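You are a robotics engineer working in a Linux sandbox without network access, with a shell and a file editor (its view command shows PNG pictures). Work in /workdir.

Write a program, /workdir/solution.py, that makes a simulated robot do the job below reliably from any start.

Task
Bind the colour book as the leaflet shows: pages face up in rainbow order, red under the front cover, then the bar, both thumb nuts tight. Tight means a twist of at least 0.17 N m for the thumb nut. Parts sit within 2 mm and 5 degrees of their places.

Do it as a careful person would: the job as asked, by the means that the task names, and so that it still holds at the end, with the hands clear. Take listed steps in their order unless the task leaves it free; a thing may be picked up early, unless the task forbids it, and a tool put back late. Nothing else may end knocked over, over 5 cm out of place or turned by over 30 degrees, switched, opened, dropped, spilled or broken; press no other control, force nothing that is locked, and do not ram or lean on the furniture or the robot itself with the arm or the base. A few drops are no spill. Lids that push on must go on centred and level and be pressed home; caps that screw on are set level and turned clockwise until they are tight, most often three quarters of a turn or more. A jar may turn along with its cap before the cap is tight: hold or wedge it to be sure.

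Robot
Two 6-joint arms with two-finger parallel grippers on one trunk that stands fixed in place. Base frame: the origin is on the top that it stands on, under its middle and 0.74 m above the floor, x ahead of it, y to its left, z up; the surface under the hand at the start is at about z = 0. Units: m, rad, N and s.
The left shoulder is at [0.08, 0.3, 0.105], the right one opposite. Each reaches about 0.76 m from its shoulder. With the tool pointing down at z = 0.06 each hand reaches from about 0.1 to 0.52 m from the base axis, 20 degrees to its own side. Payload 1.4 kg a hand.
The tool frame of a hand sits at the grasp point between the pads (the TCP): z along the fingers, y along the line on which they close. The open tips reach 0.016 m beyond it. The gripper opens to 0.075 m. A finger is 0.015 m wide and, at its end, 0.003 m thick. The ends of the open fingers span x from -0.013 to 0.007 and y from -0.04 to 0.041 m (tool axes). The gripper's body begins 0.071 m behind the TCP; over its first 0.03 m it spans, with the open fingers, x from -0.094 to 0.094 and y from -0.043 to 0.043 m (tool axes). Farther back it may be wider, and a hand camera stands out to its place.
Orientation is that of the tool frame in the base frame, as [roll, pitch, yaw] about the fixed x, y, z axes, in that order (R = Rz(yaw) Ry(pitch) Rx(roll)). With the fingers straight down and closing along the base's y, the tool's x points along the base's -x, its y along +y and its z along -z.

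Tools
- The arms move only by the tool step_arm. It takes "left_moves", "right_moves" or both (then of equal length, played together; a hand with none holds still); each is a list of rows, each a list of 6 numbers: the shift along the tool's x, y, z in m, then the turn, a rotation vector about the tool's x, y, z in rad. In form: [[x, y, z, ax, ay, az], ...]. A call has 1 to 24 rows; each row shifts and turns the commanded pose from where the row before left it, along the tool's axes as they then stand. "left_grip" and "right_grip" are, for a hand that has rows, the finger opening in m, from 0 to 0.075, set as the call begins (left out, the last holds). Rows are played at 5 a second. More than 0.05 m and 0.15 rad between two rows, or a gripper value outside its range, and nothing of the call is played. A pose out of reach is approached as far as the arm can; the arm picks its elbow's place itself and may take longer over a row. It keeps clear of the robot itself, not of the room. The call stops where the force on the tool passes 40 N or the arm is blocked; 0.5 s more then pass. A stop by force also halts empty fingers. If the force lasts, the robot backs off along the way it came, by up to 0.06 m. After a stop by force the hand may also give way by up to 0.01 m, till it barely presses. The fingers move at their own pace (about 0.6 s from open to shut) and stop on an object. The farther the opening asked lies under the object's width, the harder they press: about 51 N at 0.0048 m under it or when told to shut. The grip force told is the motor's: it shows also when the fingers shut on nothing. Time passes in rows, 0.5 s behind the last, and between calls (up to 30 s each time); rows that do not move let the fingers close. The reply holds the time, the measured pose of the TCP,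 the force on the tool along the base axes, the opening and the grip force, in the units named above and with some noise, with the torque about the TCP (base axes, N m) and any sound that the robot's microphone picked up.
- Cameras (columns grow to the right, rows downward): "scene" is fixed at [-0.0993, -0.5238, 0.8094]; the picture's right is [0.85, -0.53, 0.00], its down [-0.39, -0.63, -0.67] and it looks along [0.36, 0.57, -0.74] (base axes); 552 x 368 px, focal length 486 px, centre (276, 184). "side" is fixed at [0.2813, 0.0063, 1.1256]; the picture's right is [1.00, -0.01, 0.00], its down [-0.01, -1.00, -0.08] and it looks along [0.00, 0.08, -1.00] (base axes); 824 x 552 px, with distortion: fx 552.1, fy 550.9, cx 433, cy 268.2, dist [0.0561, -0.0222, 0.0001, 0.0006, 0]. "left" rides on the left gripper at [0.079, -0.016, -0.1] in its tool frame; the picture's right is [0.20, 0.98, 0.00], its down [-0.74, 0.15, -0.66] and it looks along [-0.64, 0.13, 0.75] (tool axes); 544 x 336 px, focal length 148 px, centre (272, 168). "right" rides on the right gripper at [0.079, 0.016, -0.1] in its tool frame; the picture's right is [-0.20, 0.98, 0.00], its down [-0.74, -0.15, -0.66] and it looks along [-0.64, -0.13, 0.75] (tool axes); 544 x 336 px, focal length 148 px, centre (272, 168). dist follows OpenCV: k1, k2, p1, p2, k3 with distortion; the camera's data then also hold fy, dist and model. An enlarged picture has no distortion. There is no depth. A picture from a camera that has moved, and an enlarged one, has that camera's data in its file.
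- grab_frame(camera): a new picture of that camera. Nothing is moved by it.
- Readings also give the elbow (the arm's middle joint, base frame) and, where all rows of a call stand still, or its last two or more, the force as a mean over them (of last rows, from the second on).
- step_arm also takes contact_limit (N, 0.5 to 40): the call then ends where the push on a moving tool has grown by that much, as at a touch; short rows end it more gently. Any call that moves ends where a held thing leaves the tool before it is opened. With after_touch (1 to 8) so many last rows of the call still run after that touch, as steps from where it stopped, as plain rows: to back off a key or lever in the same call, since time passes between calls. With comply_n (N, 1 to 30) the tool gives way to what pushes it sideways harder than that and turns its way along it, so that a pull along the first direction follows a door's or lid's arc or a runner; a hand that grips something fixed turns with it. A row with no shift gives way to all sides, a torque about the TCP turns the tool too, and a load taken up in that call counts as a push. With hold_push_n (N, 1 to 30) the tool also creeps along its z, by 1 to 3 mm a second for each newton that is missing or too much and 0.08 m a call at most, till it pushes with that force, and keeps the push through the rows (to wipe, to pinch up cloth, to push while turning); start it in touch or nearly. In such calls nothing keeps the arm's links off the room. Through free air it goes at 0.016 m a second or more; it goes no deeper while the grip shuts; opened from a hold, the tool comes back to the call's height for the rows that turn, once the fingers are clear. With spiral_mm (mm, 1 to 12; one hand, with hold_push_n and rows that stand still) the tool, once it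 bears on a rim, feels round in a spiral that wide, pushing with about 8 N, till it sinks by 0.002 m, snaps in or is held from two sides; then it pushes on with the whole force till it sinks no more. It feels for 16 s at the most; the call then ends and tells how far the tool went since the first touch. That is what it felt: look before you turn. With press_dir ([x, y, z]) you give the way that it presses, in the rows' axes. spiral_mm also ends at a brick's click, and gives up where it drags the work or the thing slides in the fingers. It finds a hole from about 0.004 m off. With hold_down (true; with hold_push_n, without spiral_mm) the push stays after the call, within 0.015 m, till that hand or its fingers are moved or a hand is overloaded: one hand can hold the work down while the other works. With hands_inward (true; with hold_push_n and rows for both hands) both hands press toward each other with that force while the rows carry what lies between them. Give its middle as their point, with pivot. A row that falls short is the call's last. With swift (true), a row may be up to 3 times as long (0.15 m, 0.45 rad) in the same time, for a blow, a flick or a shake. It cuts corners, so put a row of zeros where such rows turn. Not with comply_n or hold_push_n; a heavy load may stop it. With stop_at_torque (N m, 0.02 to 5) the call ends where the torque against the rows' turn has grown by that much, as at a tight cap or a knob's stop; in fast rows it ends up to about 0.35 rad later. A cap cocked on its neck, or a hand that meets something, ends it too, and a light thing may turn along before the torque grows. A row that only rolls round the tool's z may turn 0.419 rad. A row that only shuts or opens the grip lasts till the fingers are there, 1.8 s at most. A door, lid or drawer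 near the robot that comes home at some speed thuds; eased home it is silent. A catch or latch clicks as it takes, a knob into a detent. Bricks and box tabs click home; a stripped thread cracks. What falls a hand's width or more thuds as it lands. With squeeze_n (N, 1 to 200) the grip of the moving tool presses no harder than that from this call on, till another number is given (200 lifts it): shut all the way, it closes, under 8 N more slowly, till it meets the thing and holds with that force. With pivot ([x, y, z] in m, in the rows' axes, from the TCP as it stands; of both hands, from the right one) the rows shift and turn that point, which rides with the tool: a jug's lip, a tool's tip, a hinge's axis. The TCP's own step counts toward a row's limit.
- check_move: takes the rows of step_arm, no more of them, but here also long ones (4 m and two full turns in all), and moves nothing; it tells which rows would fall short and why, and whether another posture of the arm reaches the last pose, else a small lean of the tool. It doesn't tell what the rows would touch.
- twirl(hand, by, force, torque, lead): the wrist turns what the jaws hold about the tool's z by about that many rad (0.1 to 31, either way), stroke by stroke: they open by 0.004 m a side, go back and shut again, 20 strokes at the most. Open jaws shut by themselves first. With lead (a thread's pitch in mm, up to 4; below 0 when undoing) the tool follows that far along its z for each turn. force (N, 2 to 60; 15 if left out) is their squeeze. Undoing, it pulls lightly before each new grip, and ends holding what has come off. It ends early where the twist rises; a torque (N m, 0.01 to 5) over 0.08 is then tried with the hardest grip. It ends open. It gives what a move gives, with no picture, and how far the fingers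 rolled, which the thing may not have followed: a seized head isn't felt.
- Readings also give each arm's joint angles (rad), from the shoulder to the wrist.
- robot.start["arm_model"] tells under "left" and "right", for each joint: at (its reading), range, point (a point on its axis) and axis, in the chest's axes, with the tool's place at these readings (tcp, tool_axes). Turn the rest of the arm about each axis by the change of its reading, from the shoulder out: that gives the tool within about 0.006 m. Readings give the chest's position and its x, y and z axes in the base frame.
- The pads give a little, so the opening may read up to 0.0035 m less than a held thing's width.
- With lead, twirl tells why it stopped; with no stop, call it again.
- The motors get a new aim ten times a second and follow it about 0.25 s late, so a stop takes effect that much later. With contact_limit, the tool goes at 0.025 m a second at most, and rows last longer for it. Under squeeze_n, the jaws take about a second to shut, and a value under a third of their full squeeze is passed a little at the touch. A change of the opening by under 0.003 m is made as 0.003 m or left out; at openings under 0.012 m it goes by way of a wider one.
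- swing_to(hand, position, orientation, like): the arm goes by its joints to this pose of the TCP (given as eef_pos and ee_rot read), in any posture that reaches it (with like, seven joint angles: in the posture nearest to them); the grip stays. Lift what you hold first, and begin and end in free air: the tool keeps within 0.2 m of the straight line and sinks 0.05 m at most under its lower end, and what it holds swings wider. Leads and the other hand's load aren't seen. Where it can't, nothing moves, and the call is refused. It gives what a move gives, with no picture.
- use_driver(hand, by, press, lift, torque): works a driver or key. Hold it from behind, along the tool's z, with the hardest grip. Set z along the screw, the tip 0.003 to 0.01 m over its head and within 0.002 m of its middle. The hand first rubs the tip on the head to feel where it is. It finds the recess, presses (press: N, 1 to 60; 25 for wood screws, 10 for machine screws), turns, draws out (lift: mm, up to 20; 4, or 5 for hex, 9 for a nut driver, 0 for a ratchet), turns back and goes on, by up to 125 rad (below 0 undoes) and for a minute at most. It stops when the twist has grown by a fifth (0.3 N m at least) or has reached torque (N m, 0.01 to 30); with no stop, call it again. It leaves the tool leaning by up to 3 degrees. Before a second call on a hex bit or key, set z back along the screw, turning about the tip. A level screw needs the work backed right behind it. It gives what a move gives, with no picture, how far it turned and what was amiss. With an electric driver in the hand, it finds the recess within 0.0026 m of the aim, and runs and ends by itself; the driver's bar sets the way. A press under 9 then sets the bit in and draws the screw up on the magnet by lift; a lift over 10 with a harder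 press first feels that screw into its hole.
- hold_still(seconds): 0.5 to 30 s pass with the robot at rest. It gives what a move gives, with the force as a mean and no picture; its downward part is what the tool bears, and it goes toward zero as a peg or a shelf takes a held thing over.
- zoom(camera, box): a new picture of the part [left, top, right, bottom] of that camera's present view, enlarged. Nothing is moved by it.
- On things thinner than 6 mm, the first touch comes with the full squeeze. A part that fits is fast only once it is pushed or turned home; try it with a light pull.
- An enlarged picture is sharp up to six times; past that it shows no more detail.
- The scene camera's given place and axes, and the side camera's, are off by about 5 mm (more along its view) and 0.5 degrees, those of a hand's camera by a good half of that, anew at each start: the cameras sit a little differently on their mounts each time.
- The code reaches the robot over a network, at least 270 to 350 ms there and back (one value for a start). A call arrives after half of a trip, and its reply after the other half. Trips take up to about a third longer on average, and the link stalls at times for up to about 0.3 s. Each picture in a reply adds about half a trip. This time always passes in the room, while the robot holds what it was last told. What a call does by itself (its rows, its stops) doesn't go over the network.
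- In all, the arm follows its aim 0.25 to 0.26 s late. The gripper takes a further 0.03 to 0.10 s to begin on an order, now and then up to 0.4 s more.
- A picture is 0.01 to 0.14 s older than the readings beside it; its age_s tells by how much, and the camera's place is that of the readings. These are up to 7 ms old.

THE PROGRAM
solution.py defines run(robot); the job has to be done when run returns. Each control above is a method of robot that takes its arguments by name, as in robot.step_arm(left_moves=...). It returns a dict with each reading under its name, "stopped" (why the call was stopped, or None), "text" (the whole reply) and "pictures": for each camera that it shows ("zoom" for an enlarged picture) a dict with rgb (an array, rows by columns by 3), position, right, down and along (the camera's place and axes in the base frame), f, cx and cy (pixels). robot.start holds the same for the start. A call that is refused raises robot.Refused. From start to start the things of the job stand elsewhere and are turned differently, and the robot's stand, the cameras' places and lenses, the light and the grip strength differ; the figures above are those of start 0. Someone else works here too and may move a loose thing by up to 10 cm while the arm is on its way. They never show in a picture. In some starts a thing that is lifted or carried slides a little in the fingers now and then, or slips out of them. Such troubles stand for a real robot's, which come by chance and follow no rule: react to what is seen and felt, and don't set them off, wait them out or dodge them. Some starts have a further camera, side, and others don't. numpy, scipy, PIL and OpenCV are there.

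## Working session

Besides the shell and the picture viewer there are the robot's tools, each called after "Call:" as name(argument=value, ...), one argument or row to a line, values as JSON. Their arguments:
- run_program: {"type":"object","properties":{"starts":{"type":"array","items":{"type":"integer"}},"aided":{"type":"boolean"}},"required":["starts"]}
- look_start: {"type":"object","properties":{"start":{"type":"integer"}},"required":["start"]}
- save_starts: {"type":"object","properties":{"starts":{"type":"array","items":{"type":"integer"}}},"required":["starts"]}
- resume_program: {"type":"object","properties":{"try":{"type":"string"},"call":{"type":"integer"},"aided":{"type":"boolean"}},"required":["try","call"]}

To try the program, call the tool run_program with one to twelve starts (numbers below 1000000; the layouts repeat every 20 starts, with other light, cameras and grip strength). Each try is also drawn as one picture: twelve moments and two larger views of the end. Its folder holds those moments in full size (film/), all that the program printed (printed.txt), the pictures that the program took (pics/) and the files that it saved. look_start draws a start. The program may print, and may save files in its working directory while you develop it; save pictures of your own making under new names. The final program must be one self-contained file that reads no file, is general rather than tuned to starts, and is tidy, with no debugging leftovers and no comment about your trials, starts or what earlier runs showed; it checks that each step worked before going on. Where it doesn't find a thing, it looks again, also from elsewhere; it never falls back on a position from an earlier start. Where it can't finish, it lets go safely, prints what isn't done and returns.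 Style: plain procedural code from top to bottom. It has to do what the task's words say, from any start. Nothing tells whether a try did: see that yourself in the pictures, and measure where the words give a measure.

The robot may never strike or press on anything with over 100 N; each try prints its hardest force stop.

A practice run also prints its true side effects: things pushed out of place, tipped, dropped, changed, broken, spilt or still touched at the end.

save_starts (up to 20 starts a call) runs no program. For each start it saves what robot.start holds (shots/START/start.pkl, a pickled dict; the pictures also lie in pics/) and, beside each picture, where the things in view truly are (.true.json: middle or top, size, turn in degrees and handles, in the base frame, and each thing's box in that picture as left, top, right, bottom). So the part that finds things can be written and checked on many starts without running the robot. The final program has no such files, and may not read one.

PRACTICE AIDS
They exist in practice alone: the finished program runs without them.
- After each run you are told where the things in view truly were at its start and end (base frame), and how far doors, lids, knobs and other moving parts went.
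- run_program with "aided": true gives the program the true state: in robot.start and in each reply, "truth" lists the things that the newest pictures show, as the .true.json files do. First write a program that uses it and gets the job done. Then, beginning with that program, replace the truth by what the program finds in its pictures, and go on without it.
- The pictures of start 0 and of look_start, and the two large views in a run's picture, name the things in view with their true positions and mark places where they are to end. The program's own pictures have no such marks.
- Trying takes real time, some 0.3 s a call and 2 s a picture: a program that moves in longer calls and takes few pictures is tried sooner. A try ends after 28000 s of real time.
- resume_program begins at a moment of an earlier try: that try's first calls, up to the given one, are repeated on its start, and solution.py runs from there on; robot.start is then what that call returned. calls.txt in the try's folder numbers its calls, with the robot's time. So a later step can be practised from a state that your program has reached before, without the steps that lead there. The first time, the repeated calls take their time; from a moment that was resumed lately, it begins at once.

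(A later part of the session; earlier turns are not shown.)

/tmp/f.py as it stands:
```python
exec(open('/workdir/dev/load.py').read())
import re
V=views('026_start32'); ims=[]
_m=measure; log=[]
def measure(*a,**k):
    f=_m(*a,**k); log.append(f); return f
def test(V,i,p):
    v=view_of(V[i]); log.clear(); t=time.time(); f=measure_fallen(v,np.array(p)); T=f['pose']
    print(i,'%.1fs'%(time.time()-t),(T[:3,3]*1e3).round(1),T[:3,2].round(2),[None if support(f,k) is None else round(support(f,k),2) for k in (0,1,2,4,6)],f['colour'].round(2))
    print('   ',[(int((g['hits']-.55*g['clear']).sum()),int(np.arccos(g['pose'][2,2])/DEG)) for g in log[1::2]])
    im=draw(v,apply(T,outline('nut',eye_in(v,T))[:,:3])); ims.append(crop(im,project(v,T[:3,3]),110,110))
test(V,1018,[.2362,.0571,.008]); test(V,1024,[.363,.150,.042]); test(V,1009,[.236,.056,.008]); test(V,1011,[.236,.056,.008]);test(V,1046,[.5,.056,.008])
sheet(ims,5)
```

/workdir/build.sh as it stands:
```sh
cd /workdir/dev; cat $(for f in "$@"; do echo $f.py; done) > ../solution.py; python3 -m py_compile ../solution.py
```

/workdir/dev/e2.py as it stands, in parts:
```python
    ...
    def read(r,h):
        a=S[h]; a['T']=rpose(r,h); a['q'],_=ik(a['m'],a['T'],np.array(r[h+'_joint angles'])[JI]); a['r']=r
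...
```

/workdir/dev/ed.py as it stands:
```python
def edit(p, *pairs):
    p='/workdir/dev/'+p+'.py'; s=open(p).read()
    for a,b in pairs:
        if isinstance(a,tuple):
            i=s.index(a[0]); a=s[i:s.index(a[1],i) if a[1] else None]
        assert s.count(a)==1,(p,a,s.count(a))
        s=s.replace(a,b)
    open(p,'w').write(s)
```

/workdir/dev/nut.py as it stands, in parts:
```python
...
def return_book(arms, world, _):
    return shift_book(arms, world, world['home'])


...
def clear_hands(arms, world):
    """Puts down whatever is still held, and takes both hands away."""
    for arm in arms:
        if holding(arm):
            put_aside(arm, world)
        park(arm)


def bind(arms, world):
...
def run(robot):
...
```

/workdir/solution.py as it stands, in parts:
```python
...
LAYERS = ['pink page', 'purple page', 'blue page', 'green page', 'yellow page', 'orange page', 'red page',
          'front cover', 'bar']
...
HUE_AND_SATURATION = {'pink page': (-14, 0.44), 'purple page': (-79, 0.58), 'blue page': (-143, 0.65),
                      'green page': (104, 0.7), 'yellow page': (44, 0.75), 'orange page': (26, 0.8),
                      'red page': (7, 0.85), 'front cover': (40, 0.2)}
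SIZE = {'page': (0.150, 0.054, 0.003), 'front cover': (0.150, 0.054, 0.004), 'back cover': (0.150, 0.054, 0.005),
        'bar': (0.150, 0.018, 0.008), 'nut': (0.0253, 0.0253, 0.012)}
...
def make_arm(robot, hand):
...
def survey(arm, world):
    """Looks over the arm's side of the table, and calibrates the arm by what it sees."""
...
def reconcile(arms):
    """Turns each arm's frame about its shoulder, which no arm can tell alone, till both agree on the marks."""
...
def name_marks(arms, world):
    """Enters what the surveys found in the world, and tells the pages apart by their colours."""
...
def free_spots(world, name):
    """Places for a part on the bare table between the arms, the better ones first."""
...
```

```bash
cd /workdir; cp dev/nut.py dev/nut_054.txt; python3 - <<'E'
import sys; sys.path.insert(0,'dev')
from ed import edit
edit('nut',(('def bind(arms, world):',None),'''def run(robot):
    arms = [make_arm(robot, 'left'), make_arm(robot, 'right')]
    arms[0]['other'], arms[1]['other'] = arms[::-1]
    world = {'stack': [], 'nuts on': [], 'threads': {}, 'last seen': {}, 'colours': dict(HUE_AND_SATURATION),
             'book height': SIZE['back cover'][2]}

    to_do = [(add_layer, [name], name + ' on the posts') for name in LAYERS]
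    for action, outcome in ((add_nut, 'on its post'), (tighten, 'tight')):
        to_do += [(action, [post], f'{side} nut {outcome}') for post, side in enumerate(('left', 'right'))]
    to_do.append((return_book, [], 'book back in its place'))

    try:
        for arm in arms[::-1]:
            survey(arm, world)
        reconcile(arms)
        name_marks(arms, world)
        for action, arguments, _ in list(to_do):
            if not action(arms, world, *arguments):
                break
            to_do.pop(0)
    except robot.Refused as refusal:
        print('The robot refused a call:', refusal)

    clear_hands(arms, world)
    print('Not done: ' + ', '.join(outcome for _, _, outcome in to_do) if to_do else 'The book is bound.')
'''),('def return_book(arms, world, _):','def return_book(arms, world):'))
edit('hand',("    for spot in free_spots(world, kind)[:150]:\n        if any(","    for spot in free_spots(world, kind):\n        if any("))
E
sh build.sh const geo vis det arm seek hand nut; python3 dev/lint.py; tail -48 solution.py; grep -n -i -E "open\(|pickle|truth|trial|debug|print\(|imwrite|start [0-9]" solution.py; awk 'length>120' solution.py | wc -l; cp solution.py dev/sol_055.txt
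```

```text
unused ['run'] twice set()
run undefined {'refusal'}
1995 lines
            felt_tight += turn_till_tight(arm, world, post)
        park(arm)
        release(helper)
        travel(helper, way_in(helper, tool_of(helper)))
        if felt_tight >= (1 if world['threads'][post]['past seat'] > GIVE else 3):
            return True
    return False


def return_book(arms, world):
    return shift_book(arms, world, world['home'])


# ---------------------------------------------------------------- the job

def clear_hands(arms, world):
    """Puts down whatever is still held, and takes both hands away."""
    for arm in arms:
        if holding(arm):
            put_aside(arm, world)
        park(arm)


def run(robot):
    arms = [make_arm(robot, 'left'), make_arm(robot, 'right')]
    arms[0]['other'], arms[1]['other'] = arms[::-1]
    world = {'stack': [], 'nuts on': [], 'threads': {}, 'last seen': {}, 'colours': dict(HUE_AND_SATURATION),
             'book height': SIZE['back cover'][2]}

    to_do = [(add_layer, [name], name + ' on the posts') for name in LAYERS]
    for action, outcome in ((add_nut, 'on its post'), (tighten, 'tight')):
        to_do += [(action, [post], f'{side} nut {outcome}') for post, side in enumerate(('left', 'right'))]
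    to_do.append((return_book, [], 'book back in its place'))

    try:
        for arm in arms[::-1]:
            survey(arm, world)
        reconcile(arms)
        name_marks(arms, world)
        for action, arguments, _ in list(to_do):
            if not action(arms, world, *arguments):
                break
            to_do.pop(0)
    except robot.Refused as refusal:
        print('The robot refused a call:', refusal)

    clear_hands(arms, world)
    print('Not done: ' + ', '.join(outcome for _, _, outcome in to_do) if to_do else 'The book is bound.')
1991:        print('The robot refused a call:', refusal)
1994:    print('Not done: ' + ', '.join(outcome for _, _, outcome in to_do) if to_do else 'The book is bound.')
0
```

```bash
cd /workdir; python3 - <<'E'
import sys; sys.path.insert(0,'dev')
from ed import edit
edit('nut',('''        thread['past seat'] += step
''','''        thread['past seat'] += step
        thread['twist'] = twist
'''),
('''    print('Not done: ' + ', '.join(outcome for _, _, outcome in to_do) if to_do else 'The book is bound.')
''','''    if to_do:
        print('Not done:', ', '.join(outcome for _, _, outcome in to_do))
    else:
        left, right = (world['threads'][post]['twist'] for post in (0, 1))
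        print(f'The book is bound, its nuts tightened with {left:.2f} and {right:.2f} N m.')
'''))
E
sh build.sh const geo vis det arm seek hand nut; python3 dev/lint.py; cp solution.py dev/sol_055.txt
cat > /tmp/s.py <<'E'
import pickle
exec(open('/workdir/solution.py').read())
class R:
    start=pickle.load(open('/workdir/shots/0/start.pkl','rb'))
    class Refused(Exception): pass
def survey(*a): pass
def park(*a): pass
def add_layer(arms,world,name): return True
def add_nut(arms,world,post): world['threads'][post]={}; return True
def tighten(arms,world,post): world['threads'][post]['twist']=np.float64(.33); world['home']=1; return True
def shift_book(*a): return True
run(R())
def add_nut(arms,world,post): return False
run(R())
E
python3 /tmp/s.py
```

```text
unused ['run'] twice set()
run undefined {'refusal'}
2000 lines
The book is bound, its nuts tightened with 0.33 and 0.33 N m.
Not done: left nut on its post, right nut on its post, left nut tight, right nut tight, book back in its place
```

Call:
run_program(
  starts=[203,204,205,206,207,208,211,215,217,218,222,232],
)

```text
start 203: the program ran to its end; ended at 2111 s after 1187 calls; force stops 0; side effects: none; picture: runs/055_start203/film.png
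truly, at the start (base frame, m): back cover middle [0.337, 0.001, 0.024], turned -90.0 degrees; pink page middle [0.354, 0.223, 0.016], turned 1.0 degrees; purple page middle [0.39, -0.411, 0.016], turned 0.0 degrees; blue page middle [0.39, -0.159, 0.016], turned 0.0 degrees; green page middle [0.349, 0.391, 0.016], turned 1.0 degrees; yellow page middle [0.356, 0.139, 0.016], turned 1.0 degrees; orange page middle [0.39, -0.327, 0.016], turned 0.0 degrees; red page middle [0.351, 0.307, 0.016], turned 1.0 degrees; front cover middle [0.39, -0.243, 0.016], turned 0.0 degrees; binding bar middle [0.229, 0.212, 0.01], turned -89.0 degrees; thumb nut middle [0.265, -0.175, 0.012], turned 180.0 degrees; thumb nut middle [0.265, -0.245, 0.012], turned 180.0 degrees; right page board middle [0.35, -0.285, 0.007], turned -90.0 degrees; left page board middle [0.313, 0.264, 0.007], turned -89.0 degrees; blue t-shirt middle [0.611, 0.389, 0.036], its own corners (two of the hem, then the upper outer ends) [[0.532, 0.385, 0.005], [0.604, 0.393, 0.005], [0.66, 0.291, 0.005], [0.556, 0.466, 0.005]], the middle of its top edge [0.695, 0.367, 0.009], 21% lying open; washing basket middle [0.608, 0.38, 0.03], turned -90.0 degrees
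truly, at the end (base frame, m): back cover middle [0.31, 0.009, 0.024], turned -88.0 degrees; pink page middle [0.31, 0.009, 0.006], turned -88.0 degrees; purple page middle [0.31, 0.009, 0.009], turned -88.0 degrees; blue page middle [0.31, 0.009, 0.012], turned -88.0 degrees; green page middle [0.31, 0.009, 0.015], turned -88.0 degrees; yellow page middle [0.31, 0.009, 0.018], turned -88.0 degrees; orange page middle [0.31, 0.009, 0.021], turned -88.0 degrees; red page middle [0.31, 0.009, 0.024], turned -88.0 degrees; front cover middle [0.31, 0.009, 0.028], turned -88.0 degrees; binding bar middle [0.328, 0.01, 0.033], turned -88.0 degrees; thumb nut middle [0.329, -0.039, 0.043], turned 109.0 degrees; thumb nut middle [0.327, 0.057, 0.043], turned 26.0 degrees; right page board middle [0.35, -0.285, 0.007], turned -90.0 degrees; left page board middle [0.313, 0.264, 0.007], turned -89.0 degrees; blue t-shirt middle [0.611, 0.389, 0.036], its own corners (two of the hem, then the upper outer ends) [[0.532, 0.385, 0.005], [0.604, 0.393, 0.005], [0.66, 0.291, 0.005], [0.556, 0.466, 0.005]], the middle of its top edge [0.695, 0.367, 0.009], 21% lying open; washing basket middle [0.608, 0.38, 0.03], turned -90.0 degrees
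The book is bound, its nuts tightened with 0.35 and 0.44 N m.

start 204: the program ran to its end; ended at 2700 s after 1564 calls; force stops 0; side effects: none; picture: runs/055_start204/film.png
truly, at the start (base frame, m): back cover middle [0.342, -0.018, 0.024], turned -88.0 degrees; pink page middle [0.364, 0.228, 0.016], turned -2.0 degrees; purple page middle [0.39, -0.411, 0.016], turned 0.0 degrees; blue page middle [0.39, -0.159, 0.016], turned 0.0 degrees; green page middle [0.369, 0.396, 0.016], turned -2.0 degrees; yellow page middle [0.362, 0.144, 0.016], turned -2.0 degrees; orange page middle [0.39, -0.327, 0.016], turned 0.0 degrees; red page middle [0.366, 0.312, 0.016], turned -2.0 degrees; front cover middle [0.39, -0.243, 0.016], turned 0.0 degrees; binding bar middle [0.239, 0.223, 0.01], turned -92.0 degrees; thumb nut middle [0.265, -0.175, 0.012], turned 180.0 degrees; thumb nut middle [0.265, -0.245, 0.012], turned 180.0 degrees; right page board middle [0.35, -0.285, 0.007], turned -90.0 degrees; left page board middle [0.325, 0.271, 0.007], turned -92.0 degrees; blue t-shirt middle [0.611, 0.389, 0.036], its own corners (two of the hem, then the upper outer ends) [[0.532, 0.385, 0.005], [0.604, 0.393, 0.005], [0.66, 0.291, 0.005], [0.556, 0.466, 0.005]], the middle of its top edge [0.695, 0.367, 0.009], 21% lying open; washing basket middle [0.608, 0.38, 0.03], turned -90.0 degrees
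truly, at the end (base frame, m): back cover middle [0.323, -0.009, 0.024], turned -86.0 degrees; pink page middle [0.323, -0.008, 0.006], turned -86.0 degrees; purple page middle [0.323, -0.008, 0.009], turned -86.0 degrees; blue page middle [0.322, -0.008, 0.012], turned -86.0 degrees; green page middle [0.322, -0.008, 0.015], turned -86.0 degrees; yellow page middle [0.322, -0.008, 0.018], turned -86.0 degrees; orange page middle [0.322, -0.008, 0.021], turned -86.0 degrees; red page middle [0.322, -0.008, 0.024], turned -86.0 degrees; front cover middle [0.322, -0.008, 0.028], turned -86.0 degrees; binding bar middle [0.34, -0.007, 0.033], turned -86.0 degrees; thumb nut middle [0.344, -0.055, 0.043], turned 19.0 degrees; thumb nut middle [0.337, 0.041, 0.043], turned 51.0 degrees; right page board middle [0.35, -0.285, 0.007], turned -90.0 degrees; left page board middle [0.325, 0.271, 0.007], turned -92.0 degrees; blue t-shirt middle [0.611, 0.389, 0.036], its own corners (two of the hem, then the upper outer ends) [[0.532, 0.385, 0.005], [0.604, 0.393, 0.005], [0.66, 0.291, 0.005], [0.556, 0.466, 0.005]], the middle of its top edge [0.695, 0.367, 0.009], 21% lying open; washing basket middle [0.608, 0.38, 0.03], turned -90.0 degrees
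The book is bound, its nuts tightened with 0.34 and 0.46 N m.

start 205: the program ran to its end; ended at 2155 s after 1286 calls; force stops 0; side effects: none; picture: runs/055_start205/film.png
truly, at the start (base frame, m): back cover middle [0.347, -0.005, 0.024], turned -90.0 degrees; pink page middle [0.364, 0.222, 0.016], turned -1.0 degrees; purple page middle [0.39, -0.411, 0.016], turned 0.0 degrees; blue page middle [0.39, -0.159, 0.016], turned 0.0 degrees; green page middle [0.366, 0.39, 0.016], turned -1.0 degrees; yellow page middle [0.362, 0.138, 0.016], turned -1.0 degrees; orange page middle [0.39, -0.327, 0.016], turned 0.0 degrees; red page middle [0.365, 0.306, 0.016], turned -1.0 degrees; front cover middle [0.39, -0.243, 0.016], turned 0.0 degrees; binding bar middle [0.239, 0.216, 0.01], turned -91.0 degrees; thumb nut middle [0.265, -0.175, 0.012], turned 180.0 degrees; thumb nut middle [0.249, -0.254, 0.012], turned -29.0 degrees; right page board middle [0.35, -0.285, 0.007], turned -90.0 degrees; left page board middle [0.324, 0.265, 0.007], turned -91.0 degrees; blue t-shirt middle [0.611, 0.389, 0.036], its own corners (two of the hem, then the upper outer ends) [[0.532, 0.385, 0.005], [0.604, 0.393, 0.005], [0.66, 0.291, 0.005], [0.556, 0.466, 0.005]], the middle of its top edge [0.695, 0.367, 0.009], 21% lying open; washing basket middle [0.608, 0.38, 0.03], turned -90.0 degrees
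truly, at the end (base frame, m): back cover middle [0.319, 0.006, 0.024], turned -89.0 degrees; pink page middle [0.319, 0.006, 0.006], turned -89.0 degrees; purple page middle [0.319, 0.006, 0.009], turned -89.0 degrees; blue page middle [0.32, 0.006, 0.012], turned -89.0 degrees; green page middle [0.319, 0.006, 0.015], turned -89.0 degrees; yellow page middle [0.319, 0.007, 0.018], turned -89.0 degrees; orange page middle [0.319, 0.007, 0.021], turned -89.0 degrees; red page middle [0.319, 0.007, 0.024], turned -89.0 degrees; front cover middle [0.319, 0.007, 0.028], turned -89.0 degrees; binding bar middle [0.337, 0.007, 0.033], turned -89.0 degrees; thumb nut middle [0.339, -0.041, 0.043], turned -22.0 degrees; thumb nut middle [0.336, 0.055, 0.043], turned -79.0 degrees; right page board middle [0.35, -0.285, 0.007], turned -90.0 degrees; left page board middle [0.324, 0.265, 0.007], turned -91.0 degrees; blue t-shirt middle [0.611, 0.389, 0.036], its own corners (two of the hem, then the upper outer ends) [[0.532, 0.385, 0.005], [0.604, 0.393, 0.005], [0.66, 0.291, 0.005], [0.556, 0.466, 0.005]], the middle of its top edge [0.695, 0.367, 0.009], 21% lying open; washing basket middle [0.608, 0.38, 0.03], turned -90.0 degrees
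The book is bound, its nuts tightened with 0.44 and 0.48 N m.

start 206: the program ran to its end; ended at 2444 s after 1475 calls; force stops 0; side effects: none; picture: runs/055_start206/film.png
truly, at the start (base frame, m): back cover middle [0.35, -0.01, 0.024], turned -90.0 degrees; pink page middle [0.361, 0.223, 0.016], turned -5.0 degrees; purple page middle [0.39, -0.411, 0.016], turned 0.0 degrees; blue page middle [0.39, -0.159, 0.016], turned 0.0 degrees; green page middle [0.374, 0.391, 0.016], turned -5.0 degrees; yellow page middle [0.354, 0.139, 0.016], turned -5.0 degrees; orange page middle [0.39, -0.327, 0.016], turned 0.0 degrees; red page middle [0.368, 0.307, 0.016], turned -5.0 degrees; front cover middle [0.39, -0.243, 0.016], turned 0.0 degrees; binding bar middle [0.236, 0.225, 0.01], turned -95.0 degrees; thumb nut middle [0.265, -0.175, 0.012], turned 180.0 degrees; thumb nut middle [0.285, -0.244, 0.012], turned 15.0 degrees; right page board middle [0.35, -0.285, 0.007], turned -90.0 degrees; left page board middle [0.325, 0.268, 0.007], turned -95.0 degrees; blue t-shirt middle [0.611, 0.389, 0.036], its own corners (two of the hem, then the upper outer ends) [[0.532, 0.385, 0.005], [0.604, 0.393, 0.005], [0.66, 0.291, 0.005], [0.556, 0.466, 0.005]], the middle of its top edge [0.695, 0.367, 0.009], 21% lying open; washing basket middle [0.608, 0.38, 0.03], turned -90.0 degrees
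truly, at the end (base frame, m): back cover middle [0.314, 0.005, 0.024], turned -86.0 degrees; pink page middle [0.314, 0.005, 0.006], turned -86.0 degrees; purple page middle [0.314, 0.005, 0.009], turned -86.0 degrees; blue page middle [0.314, 0.005, 0.012], turned -86.0 degrees; green page middle [0.314, 0.005, 0.015], turned -86.0 degrees; yellow page middle [0.314, 0.005, 0.018], turned -86.0 degrees; orange page middle [0.314, 0.005, 0.021], turned -86.0 degrees; red page middle [0.314, 0.005, 0.024], turned -86.0 degrees; front cover middle [0.314, 0.005, 0.028], turned -87.0 degrees; binding bar middle [0.332, 0.006, 0.033], turned -87.0 degrees; thumb nut middle [0.335, -0.042, 0.043], turned 1.0 degrees; thumb nut middle [0.329, 0.054, 0.043], turned -77.0 degrees; right page board middle [0.35, -0.285, 0.007], turned -90.0 degrees; left page board middle [0.325, 0.268, 0.007], turned -95.0 degrees; blue t-shirt middle [0.611, 0.389, 0.036], its own corners (two of the hem, then the upper outer ends) [[0.532, 0.385, 0.005], [0.604, 0.393, 0.005], [0.66, 0.291, 0.005], [0.556, 0.466, 0.005]], the middle of its top edge [0.695, 0.367, 0.009], 21% lying open; washing basket middle [0.608, 0.38, 0.03], turned -90.0 degrees
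The book is bound, its nuts tightened with 0.41 and 0.38 N m.

start 207: the program ran to its end; ended at 2210 s after 1220 calls; force stops 0; side effects: none; picture: runs/055_start207/film.png
truly, at the start (base frame, m): back cover middle [0.335, 0.079, 0.024], turned -85.0 degrees; pink page middle [0.39, 0.323, 0.016], turned 0.0 degrees; purple page middle [0.394, -0.316, 0.016], turned 0.0 degrees; blue page middle [0.393, -0.064, 0.016], turned 0.0 degrees; green page middle [0.39, 0.491, 0.016], turned 0.0 degrees; yellow page middle [0.39, 0.239, 0.016], turned 0.0 degrees; orange page middle [0.393, -0.232, 0.016], turned 0.0 degrees; red page middle [0.39, 0.407, 0.016], turned 0.0 degrees; front cover middle [0.393, -0.148, 0.016], turned 0.0 degrees; binding bar middle [0.265, 0.315, 0.01], turned -90.0 degrees; thumb nut middle [0.268, -0.08, 0.012], turned -180.0 degrees; thumb nut middle [0.279, -0.153, 0.012], turned -70.0 degrees; left page board middle [0.35, 0.365, 0.007], turned -90.0 degrees; right page board middle [0.353, -0.19, 0.007], turned -90.0 degrees; washing basket middle [0.608, 0.48, 0.03], turned -90.0 degrees; blue t-shirt middle [0.611, 0.489, 0.036], its own corners (two of the hem, then the upper outer ends) [[0.532, 0.485, 0.005], [0.604, 0.493, 0.005], [0.66, 0.391, 0.005], [0.556, 0.566, 0.005]], the middle of its top edge [0.695, 0.467, 0.009], 21% lying open
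truly, at the end (base frame, m): back cover middle [0.306, 0.088, 0.024], turned -84.0 degrees; pink page middle [0.306, 0.089, 0.006], turned -84.0 degrees; purple page middle [0.306, 0.089, 0.009], turned -84.0 degrees; blue page middle [0.306, 0.089, 0.012], turned -84.0 degrees; green page middle [0.306, 0.089, 0.015], turned -84.0 degrees; yellow page middle [0.306, 0.089, 0.018], turned -84.0 degrees; orange page middle [0.306, 0.089, 0.021], turned -84.0 degrees; red page middle [0.306, 0.089, 0.024], turned -84.0 degrees; front cover middle [0.305, 0.089, 0.028], turned -84.0 degrees; binding bar middle [0.323, 0.091, 0.033], turned 96.0 degrees; thumb nut middle [0.329, 0.043, 0.043], turned 128.0 degrees; thumb nut middle [0.319, 0.138, 0.043], turned -45.0 degrees; left page board middle [0.35, 0.365, 0.007], turned -90.0 degrees; right page board middle [0.353, -0.19, 0.007], turned -90.0 degrees; blue t-shirt middle [0.611, 0.489, 0.036], its own corners (two of the hem, then the upper outer ends) [[0.532, 0.485, 0.005], [0.604, 0.493, 0.005], [0.66, 0.391, 0.005], [0.556, 0.566, 0.005]], the middle of its top edge [0.695, 0.467, 0.009], 21% lying open; washing basket middle [0.608, 0.48, 0.03], turned -90.0 degrees
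The book is bound, its nuts tightened with 0.30 and 0.37 N m.

start 208: the program ran to its end; ended at 2184 s after 1209 calls; force stops 0; side effects: none; picture: runs/055_start208/film.png
truly, at the start (base frame, m): back cover middle [0.348, 0.075, 0.024], turned -92.0 degrees; pink page middle [0.396, 0.322, 0.016], turned -1.0 degrees; purple page middle [0.39, -0.316, 0.016], turned 0.0 degrees; blue page middle [0.391, -0.064, 0.016], turned 0.0 degrees; green page middle [0.398, 0.49, 0.016], turned -1.0 degrees; yellow page middle [0.395, 0.238, 0.016], turned -1.0 degrees; orange page middle [0.39, -0.232, 0.016], turned 0.0 degrees; red page middle [0.397, 0.406, 0.016], turned -1.0 degrees; front cover middle [0.391, -0.148, 0.016], turned 0.0 degrees; binding bar middle [0.27, 0.315, 0.01], turned -91.0 degrees; thumb nut middle [0.266, -0.079, 0.012], turned 180.0 degrees; thumb nut middle [0.259, -0.138, 0.012], turned -16.0 degrees; left page board middle [0.356, 0.364, 0.007], turned -91.0 degrees; right page board middle [0.35, -0.189, 0.007], turned -90.0 degrees; colour book leaflet middle [0.601, 0.081, 0.133], turned -91.0 degrees; washing basket middle [0.608, 0.48, 0.03], turned -90.0 degrees
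truly, at the end (base frame, m): back cover middle [0.303, 0.078, 0.024], turned -92.0 degrees; pink page middle [0.303, 0.078, 0.006], turned -92.0 degrees; purple page middle [0.303, 0.078, 0.009], turned -92.0 degrees; blue page middle [0.303, 0.079, 0.012], turned -92.0 degrees; green page middle [0.303, 0.078, 0.015], turned -92.0 degrees; yellow page middle [0.303, 0.078, 0.018], turned -92.0 degrees; orange page middle [0.303, 0.078, 0.021], turned -92.0 degrees; red page middle [0.303, 0.079, 0.024], turned -92.0 degrees; front cover middle [0.303, 0.079, 0.028], turned -92.0 degrees; binding bar middle [0.321, 0.078, 0.033], turned 88.0 degrees; thumb nut middle [0.319, 0.03, 0.043], turned 124.0 degrees; thumb nut middle [0.323, 0.126, 0.043], turned -25.0 degrees; left page board middle [0.356, 0.364, 0.007], turned -91.0 degrees; right page board middle [0.35, -0.189, 0.007], turned -90.0 degrees; blue t-shirt middle [0.611, 0.489, 0.036], its own corners (two of the hem, then the upper outer ends) [[0.532, 0.485, 0.005], [0.604, 0.493, 0.005], [0.66, 0.391, 0.005], [0.556, 0.566, 0.005]], the middle of its top edge [0.695, 0.467, 0.009], 21% lying open; washing basket middle [0.608, 0.48, 0.03], turned -90.0 degrees
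The book is bound, its nuts tightened with 0.39 and 0.36 N m.

start 211: the program ran to its end; ended at 990 s after 746 calls; force stops 0; side effects: none; picture: runs/055_start211/film.png
truly, at the start (base frame, m): back cover middle [0.294, 0.207, 0.024], turned -91.0 degrees; pink page middle [0.339, 0.426, 0.016], turned 1.0 degrees; purple page middle [0.34, -0.211, 0.016], turned 0.0 degrees; blue page middle [0.34, 0.041, 0.016], turned 0.0 degrees; green page middle [0.336, 0.594, 0.016], turned 1.0 degrees; yellow page middle [0.34, 0.342, 0.016], turned 1.0 degrees; orange page middle [0.34, -0.127, 0.016], turned 0.0 degrees; red page middle [0.338, 0.51, 0.016], turned 1.0 degrees; front cover middle [0.34, -0.043, 0.016], turned 0.0 degrees; binding bar middle [0.214, 0.416, 0.01], turned -89.0 degrees; thumb nut middle [0.215, 0.025, 0.012], turned 180.0 degrees; thumb nut middle [0.232, -0.055, 0.012], turned 94.0 degrees; colour book leaflet middle [0.57, 0.199, 0.133], turned -91.0 degrees; left page board middle [0.298, 0.467, 0.007], turned -89.0 degrees; right page board middle [0.3, -0.085, 0.007], turned -90.0 degrees; washing basket middle [0.558, 0.58, 0.03], turned -90.0 degrees
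truly, at the end (base frame, m): back cover middle [0.156, 0.068, 0.029], turned -45.0 degrees; pink page middle [0.158, 0.068, 0.011], turned -45.0 degrees; purple page middle [0.158, 0.068, 0.014], turned -45.0 degrees; blue page middle [0.157, 0.068, 0.017], turned -45.0 degrees; green page middle [0.157, 0.068, 0.02], turned -46.0 degrees; yellow page middle [0.157, 0.068, 0.023], turned -46.0 degrees; orange page middle [0.156, 0.068, 0.026], turned -45.0 degrees; red page middle [0.156, 0.068, 0.029], turned -45.0 degrees; front cover middle [0.156, 0.068, 0.032], turned -45.0 degrees; binding bar middle [0.168, 0.08, 0.039], turned 135.0 degrees; thumb nut middle [0.134, 0.115, 0.053], turned -166.0 degrees; thumb nut middle [0.232, -0.055, 0.012], turned 94.0 degrees; left page board middle [0.298, 0.467, 0.007], turned -89.0 degrees; washing basket middle [0.558, 0.58, 0.03], turned -90.0 degrees; blue t-shirt middle [0.561, 0.589, 0.036], its own corners (two of the hem, then the upper outer ends) [[0.482, 0.585, 0.005], [0.554, 0.593, 0.005], [0.61, 0.491, 0.005], [0.506, 0.666, 0.005]], the middle of its top edge [0.645, 0.567, 0.009], 21% lying open; colour book leaflet middle [0.57, 0.199, 0.133], turned -91.0 degrees
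Not done: left nut on its post, right nut on its post, left nut tight, right nut tight, book back in its place

start 215: the program ran to its end; ended at 2332 s after 1285 calls; force stops 0; side effects: none; picture: runs/055_start215/film.png
truly, at the start (base frame, m): back cover middle [0.342, 0.103, 0.024], turned -95.0 degrees; pink page middle [0.39, 0.323, 0.016], turned 0.0 degrees; purple page middle [0.403, -0.316, 0.016], turned 0.0 degrees; blue page middle [0.402, -0.064, 0.016], turned 0.0 degrees; green page middle [0.39, 0.491, 0.016], turned 0.0 degrees; yellow page middle [0.39, 0.239, 0.016], turned 0.0 degrees; orange page middle [0.403, -0.232, 0.016], turned 0.0 degrees; red page middle [0.39, 0.407, 0.016], turned 0.0 degrees; front cover middle [0.402, -0.148, 0.016], turned 0.0 degrees; binding bar middle [0.246, 0.298, 0.01], turned -109.0 degrees; thumb nut middle [0.277, -0.08, 0.012], turned -180.0 degrees; thumb nut middle [0.277, -0.15, 0.012], turned -180.0 degrees; left page board middle [0.35, 0.365, 0.007], turned -90.0 degrees; right page board middle [0.362, -0.19, 0.007], turned -90.0 degrees; colour book leaflet middle [0.607, 0.099, 0.133], turned -88.0 degrees; washing basket middle [0.608, 0.48, 0.03], turned -90.0 degrees
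truly, at the end (base frame, m): back cover middle [0.337, 0.111, 0.024], turned -91.0 degrees; pink page middle [0.337, 0.111, 0.006], turned -91.0 degrees; purple page middle [0.337, 0.111, 0.009], turned -91.0 degrees; blue page middle [0.337, 0.111, 0.012], turned -91.0 degrees; green page middle [0.337, 0.111, 0.015], turned -91.0 degrees; yellow page middle [0.336, 0.112, 0.018], turned -91.0 degrees; orange page middle [0.336, 0.112, 0.021], turned -91.0 degrees; red page middle [0.336, 0.112, 0.024], turned -91.0 degrees; front cover middle [0.336, 0.112, 0.028], turned -91.0 degrees; binding bar middle [0.354, 0.111, 0.033], turned 89.0 degrees; thumb nut middle [0.354, 0.063, 0.043], turned 121.0 degrees; thumb nut middle [0.355, 0.159, 0.043], turned -148.0 degrees; left page board middle [0.35, 0.365, 0.007], turned -90.0 degrees; right page board middle [0.362, -0.19, 0.007], turned -90.0 degrees; blue t-shirt middle [0.611, 0.489, 0.036], its own corners (two of the hem, then the upper outer ends) [[0.532, 0.485, 0.005], [0.604, 0.493, 0.005], [0.66, 0.391, 0.005], [0.556, 0.566, 0.005]], the middle of its top edge [0.695, 0.467, 0.009], 21% lying open; washing basket middle [0.608, 0.48, 0.03], turned -90.0 degrees
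The book is bound, its nuts tightened with 0.33 and 0.41 N m.

start 217: the program ran to its end; ended at 2114 s after 1168 calls; force stops 0; side effects: none; picture: runs/055_start217/film.png
truly, at the start (base frame, m): back cover middle [0.292, 0.024, 0.024], turned -86.0 degrees; pink page middle [0.311, 0.277, 0.016], turned 3.0 degrees; purple page middle [0.34, -0.361, 0.016], turned 0.0 degrees; blue page middle [0.34, -0.109, 0.016], turned 0.0 degrees; green page middle [0.302, 0.444, 0.016], turned 3.0 degrees; yellow page middle [0.315, 0.193, 0.016], turned 3.0 degrees; orange page middle [0.34, -0.277, 0.016], turned 0.0 degrees; red page middle [0.306, 0.36, 0.016], turned 3.0 degrees; front cover middle [0.34, -0.193, 0.016], turned 0.0 degrees; binding bar middle [0.179, 0.243, 0.01], turned 74.0 degrees; thumb nut middle [0.215, -0.125, 0.012], turned 180.0 degrees; thumb nut middle [0.215, -0.195, 0.012], turned 180.0 degrees; right page board middle [0.3, -0.235, 0.007], turned -90.0 degrees; left page board middle [0.269, 0.316, 0.007], turned -87.0 degrees; blue t-shirt middle [0.561, 0.439, 0.036], its own corners (two of the hem, then the upper outer ends) [[0.482, 0.435, 0.005], [0.554, 0.443, 0.005], [0.61, 0.341, 0.005], [0.506, 0.516, 0.005]], the middle of its top edge [0.645, 0.417, 0.009], 21% lying open; washing basket middle [0.558, 0.43, 0.03], turned -90.0 degrees
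truly, at the end (base frame, m): back cover middle [0.287, 0.032, 0.024], turned -86.0 degrees; pink page middle [0.287, 0.032, 0.006], turned -86.0 degrees; purple page middle [0.287, 0.032, 0.009], turned -86.0 degrees; blue page middle [0.287, 0.032, 0.012], turned -86.0 degrees; green page middle [0.287, 0.032, 0.015], turned -86.0 degrees; yellow page middle [0.287, 0.032, 0.018], turned -86.0 degrees; orange page middle [0.286, 0.033, 0.021], turned -86.0 degrees; red page middle [0.287, 0.033, 0.024], turned -86.0 degrees; front cover middle [0.286, 0.033, 0.028], turned -86.0 degrees; binding bar middle [0.304, 0.034, 0.033], turned 94.0 degrees; thumb nut middle [0.308, -0.014, 0.043], turned -73.0 degrees; thumb nut middle [0.301, 0.081, 0.043], turned 105.0 degrees; left page board middle [0.269, 0.316, 0.007], turned -87.0 degrees; right page board middle [0.3, -0.235, 0.007], turned -90.0 degrees; blue t-shirt middle [0.561, 0.439, 0.036], its own corners (two of the hem, then the upper outer ends) [[0.482, 0.435, 0.005], [0.554, 0.443, 0.005], [0.61, 0.341, 0.005], [0.506, 0.516, 0.005]], the middle of its top edge [0.645, 0.417, 0.009], 21% lying open; washing basket middle [0.558, 0.43, 0.03], turned -90.0 degrees
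The book is bound, its nuts tightened with 0.37 and 0.48 N m.

start 218: the program ran to its end; ended at 2070 s after 1180 calls; force stops 0; side effects: none; picture: runs/055_start218/film.png
truly, at the start (base frame, m): back cover middle [0.336, 0.078, 0.024], turned -94.0 degrees; pink page middle [0.393, 0.326, 0.016], turned 1.0 degrees; purple page middle [0.39, -0.311, 0.016], turned 0.0 degrees; blue page middle [0.39, -0.059, 0.016], turned 0.0 degrees; green page middle [0.391, 0.494, 0.016], turned 1.0 degrees; yellow page middle [0.394, 0.242, 0.016], turned 1.0 degrees; orange page middle [0.39, -0.227, 0.016], turned 0.0 degrees; red page middle [0.392, 0.41, 0.016], turned 1.0 degrees; front cover middle [0.39, -0.143, 0.016], turned 0.0 degrees; binding bar middle [0.268, 0.317, 0.01], turned -89.0 degrees; thumb nut middle [0.249, -0.07, 0.012], turned 139.0 degrees; thumb nut middle [0.265, -0.145, 0.012], turned 180.0 degrees; left page board middle [0.353, 0.368, 0.007], turned -89.0 degrees; right page board middle [0.35, -0.185, 0.007], turned -90.0 degrees; washing basket middle [0.608, 0.48, 0.03], turned -90.0 degrees; blue t-shirt middle [0.611, 0.489, 0.036], its own corners (two of the hem, then the upper outer ends) [[0.532, 0.485, 0.005], [0.604, 0.493, 0.005], [0.66, 0.391, 0.005], [0.556, 0.566, 0.005]], the middle of its top edge [0.695, 0.467, 0.009], 21% lying open
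truly, at the end (base frame, m): back cover middle [0.304, 0.091, 0.024], turned -94.0 degrees; pink page middle [0.304, 0.091, 0.006], turned -94.0 degrees; purple page middle [0.304, 0.091, 0.009], turned -94.0 degrees; blue page middle [0.304, 0.091, 0.012], turned -94.0 degrees; green page middle [0.304, 0.091, 0.015], turned -94.0 degrees; yellow page middle [0.304, 0.091, 0.018], turned -94.0 degrees; orange page middle [0.304, 0.092, 0.021], turned -94.0 degrees; red page middle [0.304, 0.092, 0.024], turned -94.0 degrees; front cover middle [0.304, 0.092, 0.028], turned -94.0 degrees; binding bar middle [0.322, 0.09, 0.033], turned 86.0 degrees; thumb nut middle [0.319, 0.042, 0.043], turned -135.0 degrees; thumb nut middle [0.325, 0.138, 0.043], turned 152.0 degrees; left page board middle [0.353, 0.368, 0.007], turned -89.0 degrees; right page board middle [0.35, -0.185, 0.007], turned -90.0 degrees; blue t-shirt middle [0.611, 0.489, 0.036], its own corners (two of the hem, then the upper outer ends) [[0.532, 0.485, 0.005], [0.604, 0.493, 0.005], [0.66, 0.391, 0.005], [0.556, 0.566, 0.005]], the middle of its top edge [0.695, 0.467, 0.009], 21% lying open; washing basket middle [0.608, 0.48, 0.03], turned -90.0 degrees
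The book is bound, its nuts tightened with 0.38 and 0.31 N m.

start 222: the program ran to its end; ended at 2523 s after 1448 calls; force stops 0; side effects: none; picture: runs/055_start222/film.png
truly, at the start (base frame, m): back cover middle [0.338, -0.015, 0.024], turned -84.0 degrees; pink page middle [0.361, 0.226, 0.016], turned -2.0 degrees; purple page middle [0.39, -0.411, 0.016], turned 0.0 degrees; blue page middle [0.39, -0.159, 0.016], turned 0.0 degrees; green page middle [0.366, 0.394, 0.016], turned -2.0 degrees; yellow page middle [0.359, 0.142, 0.016], turned -2.0 degrees; orange page middle [0.39, -0.327, 0.016], turned 0.0 degrees; red page middle [0.364, 0.31, 0.016], turned -2.0 degrees; front cover middle [0.39, -0.243, 0.016], turned 0.0 degrees; binding bar middle [0.236, 0.222, 0.01], turned -92.0 degrees; thumb nut middle [0.265, -0.175, 0.012], turned 180.0 degrees; thumb nut middle [0.265, -0.245, 0.012], turned 180.0 degrees; right page board middle [0.35, -0.285, 0.007], turned -90.0 degrees; left page board middle [0.322, 0.269, 0.007], turned -92.0 degrees; blue t-shirt middle [0.611, 0.389, 0.036], its own corners (two of the hem, then the upper outer ends) [[0.532, 0.385, 0.005], [0.604, 0.393, 0.005], [0.66, 0.291, 0.005], [0.556, 0.466, 0.005]], the middle of its top edge [0.695, 0.367, 0.009], 21% lying open; washing basket middle [0.608, 0.38, 0.03], turned -90.0 degrees
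truly, at the end (base frame, m): back cover middle [0.318, 0.003, 0.024], turned -85.0 degrees; pink page middle [0.318, 0.003, 0.006], turned -85.0 degrees; purple page middle [0.318, 0.003, 0.009], turned -85.0 degrees; blue page middle [0.318, 0.003, 0.012], turned -85.0 degrees; green page middle [0.318, 0.003, 0.015], turned -85.0 degrees; yellow page middle [0.318, 0.003, 0.018], turned -85.0 degrees; orange page middle [0.318, 0.003, 0.021], turned -85.0 degrees; red page middle [0.318, 0.003, 0.024], turned -85.0 degrees; front cover middle [0.318, 0.003, 0.028], turned -85.0 degrees; binding bar middle [0.336, 0.005, 0.033], turned -85.0 degrees; thumb nut middle [0.341, -0.043, 0.043], turned -2.0 degrees; thumb nut middle [0.332, 0.052, 0.043], turned 54.0 degrees; right page board middle [0.35, -0.285, 0.007], turned -90.0 degrees; left page board middle [0.322, 0.269, 0.007], turned -92.0 degrees; blue t-shirt middle [0.611, 0.389, 0.036], its own corners (two of the hem, then the upper outer ends) [[0.532, 0.385, 0.005], [0.604, 0.393, 0.005], [0.66, 0.291, 0.005], [0.556, 0.466, 0.005]], the middle of its top edge [0.695, 0.367, 0.009], 21% lying open; washing basket middle [0.608, 0.38, 0.03], turned -90.0 degrees
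The book is bound, its nuts tightened with 0.39 and 0.49 N m.

start 232: the program ran to its end; ended at 2122 s after 1218 calls; force stops 0; side effects: none; picture: runs/055_start232/film.png
truly, at the start (base frame, m): back cover middle [0.341, 0.099, 0.024], turned -87.0 degrees; pink page middle [0.387, 0.326, 0.016], turned 1.0 degrees; purple page middle [0.39, -0.311, 0.016], turned 0.0 degrees; blue page middle [0.39, -0.059, 0.016], turned 0.0 degrees; green page middle [0.385, 0.494, 0.016], turned 1.0 degrees; yellow page middle [0.387, 0.242, 0.016], turned 1.0 degrees; orange page middle [0.39, -0.227, 0.016], turned 0.0 degrees; red page middle [0.386, 0.41, 0.016], turned 1.0 degrees; front cover middle [0.39, -0.143, 0.016], turned 0.0 degrees; binding bar middle [0.262, 0.317, 0.01], turned -89.0 degrees; thumb nut middle [0.279, -0.071, 0.012], turned -9.0 degrees; thumb nut middle [0.265, -0.145, 0.012], turned 180.0 degrees; left page board middle [0.346, 0.368, 0.007], turned -89.0 degrees; right page board middle [0.35, -0.185, 0.007], turned -90.0 degrees; colour book leaflet middle [0.611, 0.101, 0.133], turned -91.0 degrees; washing basket middle [0.608, 0.48, 0.03], turned -90.0 degrees
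truly, at the end (base frame, m): back cover middle [0.317, 0.107, 0.024], turned -86.0 degrees; pink page middle [0.317, 0.108, 0.006], turned -86.0 degrees; purple page middle [0.317, 0.107, 0.009], turned -86.0 degrees; blue page middle [0.317, 0.107, 0.012], turned -86.0 degrees; green page middle [0.317, 0.108, 0.015], turned -86.0 degrees; yellow page middle [0.317, 0.108, 0.018], turned -86.0 degrees; orange page middle [0.317, 0.107, 0.021], turned -86.0 degrees; red page middle [0.317, 0.107, 0.024], turned -86.0 degrees; front cover middle [0.316, 0.108, 0.028], turned -86.0 degrees; binding bar middle [0.334, 0.109, 0.033], turned 94.0 degrees; thumb nut middle [0.331, 0.157, 0.043], turned 131.0 degrees; thumb nut middle [0.338, 0.061, 0.043], turned -53.0 degrees; left page board middle [0.346, 0.368, 0.007], turned -89.0 degrees; right page board middle [0.35, -0.185, 0.007], turned -90.0 degrees; blue t-shirt middle [0.611, 0.489, 0.036], its own corners (two of the hem, then the upper outer ends) [[0.532, 0.485, 0.005], [0.604, 0.493, 0.005], [0.66, 0.391, 0.005], [0.556, 0.566, 0.005]], the middle of its top edge [0.695, 0.467, 0.009], 21% lying open; washing basket middle [0.608, 0.48, 0.03], turned -90.0 degrees
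The book is bound, its nuts tightened with 0.36 and 0.48 N m.
```

```bash
cd /workdir; cmp solution.py dev/sol_055.txt && echo same; ls runs/055_start211 runs/055_start211/film; ls runs/055_start211/pics | wc -l; ls runs/055_start211/pics | tail -30 | tr '\n' ' '; tail -n +520 runs/055_start211/calls.txt | awk '{printf "%s:%s:%s ", $1, int($2), substr($4,1,2)}' | cut -c1-3500
```

```text
same
runs/055_start211:
calls.txt
film
film.png
pics
printed.txt
solution.py

runs/055_start211/film:
00_0s.png
01_38s.png
02_66s.png
03_118s.png
04_178s.png
05_250s.png
06_310s.png
07_428s.png
08_591s.png
09_767s.png
10_855s.png
11_990s.png
848
777_zoom.json 777_zoom.png 778_zoom.json 778_zoom.png 779_zoom.json 779_zoom.png 780_zoom.json 780_zoom.png 782_left.json 782_left.png 783_zoom.json 783_zoom.png 784_zoom.json 784_zoom.png 785_zoom.json 785_zoom.png 786_zoom.json 786_zoom.png 787_zoom.json 787_zoom.png 788_zoom.json 788_zoom.png 789_zoom.json 789_zoom.png 790_zoom.json 790_zoom.png 791_zoom.json 791_zoom.png 792_zoom.json 792_zoom.png 520:757:zo 521:760:st 522:761:zo 523:762:st 524:763:zo 525:765:st 526:765:zo 527:767:st 528:767:zo 529:769:st 530:770:zo 531:772:st 532:772:zo 533:774:st 534:774:zo 535:776:st 536:776:zo 537:778:st 538:779:zo 539:781:st 540:781:zo 541:783:st 542:784:zo 543:786:st 544:787:st 545:788:sw 546:789:zo 547:795:st 548:797:st 549:797:zo 550:801:st 551:804:st 552:806:st 553:807:sw 554:807:zo 555:811:st 556:811:zo 557:812:zo 558:813:zo 559:815:st 560:815:zo 561:816:zo 562:817:st 563:818:zo 564:820:st 565:820:zo 566:822:st 567:822:zo 568:825:st 569:826:st 570:826:zo 571:827:zo 572:829:st 573:830:sw 574:832:st 575:832:zo 576:833:zo 577:837:st 578:838:gr 579:839:zo 580:839:zo 581:840:zo 582:840:zo 583:841:zo 584:842:zo 585:842:zo 586:843:zo 587:843:zo 588:844:zo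 589:845:zo 590:845:zo 591:846:zo 592:846:zo 593:847:zo 594:848:zo 595:852:st 596:852:gr 597:853:zo 598:854:zo 599:854:zo 600:855:zo 601:855:zo 602:856:zo 603:857:zo 604:857:zo 605:860:st 606:861:gr 607:862:zo 608:862:zo 609:863:zo 610:864:zo 611:864:zo 612:865:zo 613:868:st 614:868:gr 615:869:zo 616:870:zo 617:871:zo 618:871:zo 619:872:zo 620:872:zo 621:873:zo 622:874:zo 623:874:zo 624:875:zo 625:879:st 626:879:gr 627:880:zo 628:880:zo 629:881:zo 630:882:zo 631:882:zo 632:883:zo 633:883:zo 634:884:zo 635:885:zo 636:885:zo 637:886:zo 638:886:zo 639:887:zo 640:888:zo 641:890:st 642:891:gr 643:892:zo 644:892:zo 645:893:zo 646:894:zo 647:894:zo 648:895:zo 649:895:zo 650:896:zo 651:897:zo 652:897:zo 653:903:st 654:905:st 655:906:gr 656:907:zo 657:907:zo 658:908:zo 659:909:zo 660:909:zo 661:910:zo 662:910:zo 663:911:zo 664:912:zo 665:912:zo 666:913:zo 667:913:zo 668:914:zo 669:914:zo 670:915:zo 671:916:zo 672:916:zo 673:917:zo 674:920:st 675:920:gr 676:921:zo 677:922:zo 678:923:zo 679:923:zo 680:924:zo 681:924:zo 682:925:zo 683:926:zo 684:926:zo 685:927:zo 686:927:zo 687:928:zo 688:929:zo 689:929:zo 690:933:st 691:934:gr 692:935:zo 693:935:zo 694:936:zo 695:937:zo 696:937:zo 697:938:zo 698:942:st 699:942:gr 700:943:zo 701:944:zo 702:944:zo 703:945:zo 704:946:zo 705:946:zo 706:947:zo 707:947:zo 708:948:zo 709:949:zo 710:949:zo 711:950:zo 712:950:zo 713:951:zo 714:952:zo 715:952:zo 716:956:st 717:956:gr 718:957:zo 719:958:zo 720:959:zo 721:959:zo 722:960:zo 723:960:zo 724:961:zo 725:962:zo 726:962:zo 727:963:zo 728:966:st 729:966:gr 730:967:zo 731:968:zo 732:969:zo 733:969:zo 734:970:zo 735:970:zo 736:971:zo 737:972:zo 738:972:zo 739:973:zo 740:979:st 741:980:st 742:982:st 743:983:sw 744:985:st 745:986:sw 746:990:st 
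```

View /workdir/runs/055_start211/film.png

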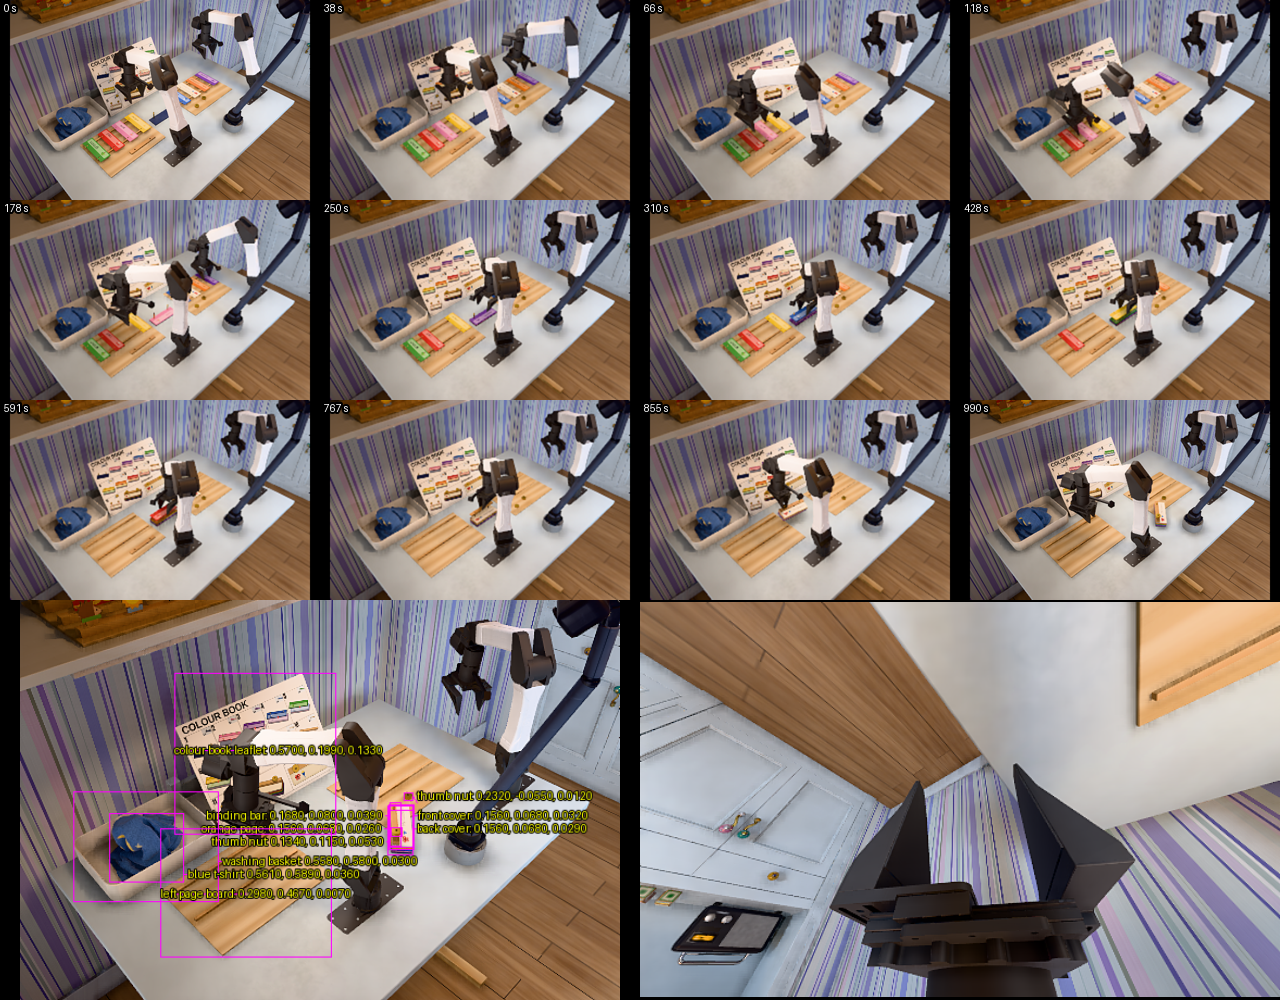

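```bash
cd /workdir; python3 - <<'E'
import glob,os,cv2,numpy as np,json
calls=[l.split() for l in open('runs/055_start211/calls.txt')]
ids=[int(c[0]) for c in calls if len(c)>3 and c[3] in('zoom','grab_frame')]
pics=sorted(glob.glob('runs/055_start211/pics/*.png'),key=lambda f:int(os.path.basename(f).split('_')[0]))
print(len(ids),len(pics),[os.path.basename(p) for p in pics[:6]])
pics=pics[len(pics)-len(ids):]
m=dict(zip(ids,pics))
sel=[567,570,571,575,576,578]
print([m[i] for i in sel]); print(open(m[571][:-3]+'json').read()[:600])
ims=[cv2.resize(cv2.imread(m[i]),(544,336)) for i in sel]
cv2.imwrite('/tmp/a.png',np.vstack([np.hstack(ims[:3]),np.hstack(ims[3:])]))
E
```

```text
420 424 ['000_scene.png', '000_left.png', '000_right.png', '000_side.png', '003_zoom.png', '004_right.png']
['runs/055_start211/pics/617_zoom.png', 'runs/055_start211/pics/620_zoom.png', 'runs/055_start211/pics/621_zoom.png', 'runs/055_start211/pics/625_zoom.png', 'runs/055_start211/pics/626_zoom.png', 'runs/055_start211/pics/628_left.png']
{"position": [0.2316, 0.225, 0.1665], "right": [-0.429, 0.9033, 0.0062], "down": [0.7096, 0.3327, 0.6211], "along": [0.559, 0.2708, -0.7837], "f": 281.4, "cx": 373.6, "cy": 318.9, "age_s": 0.044}
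```

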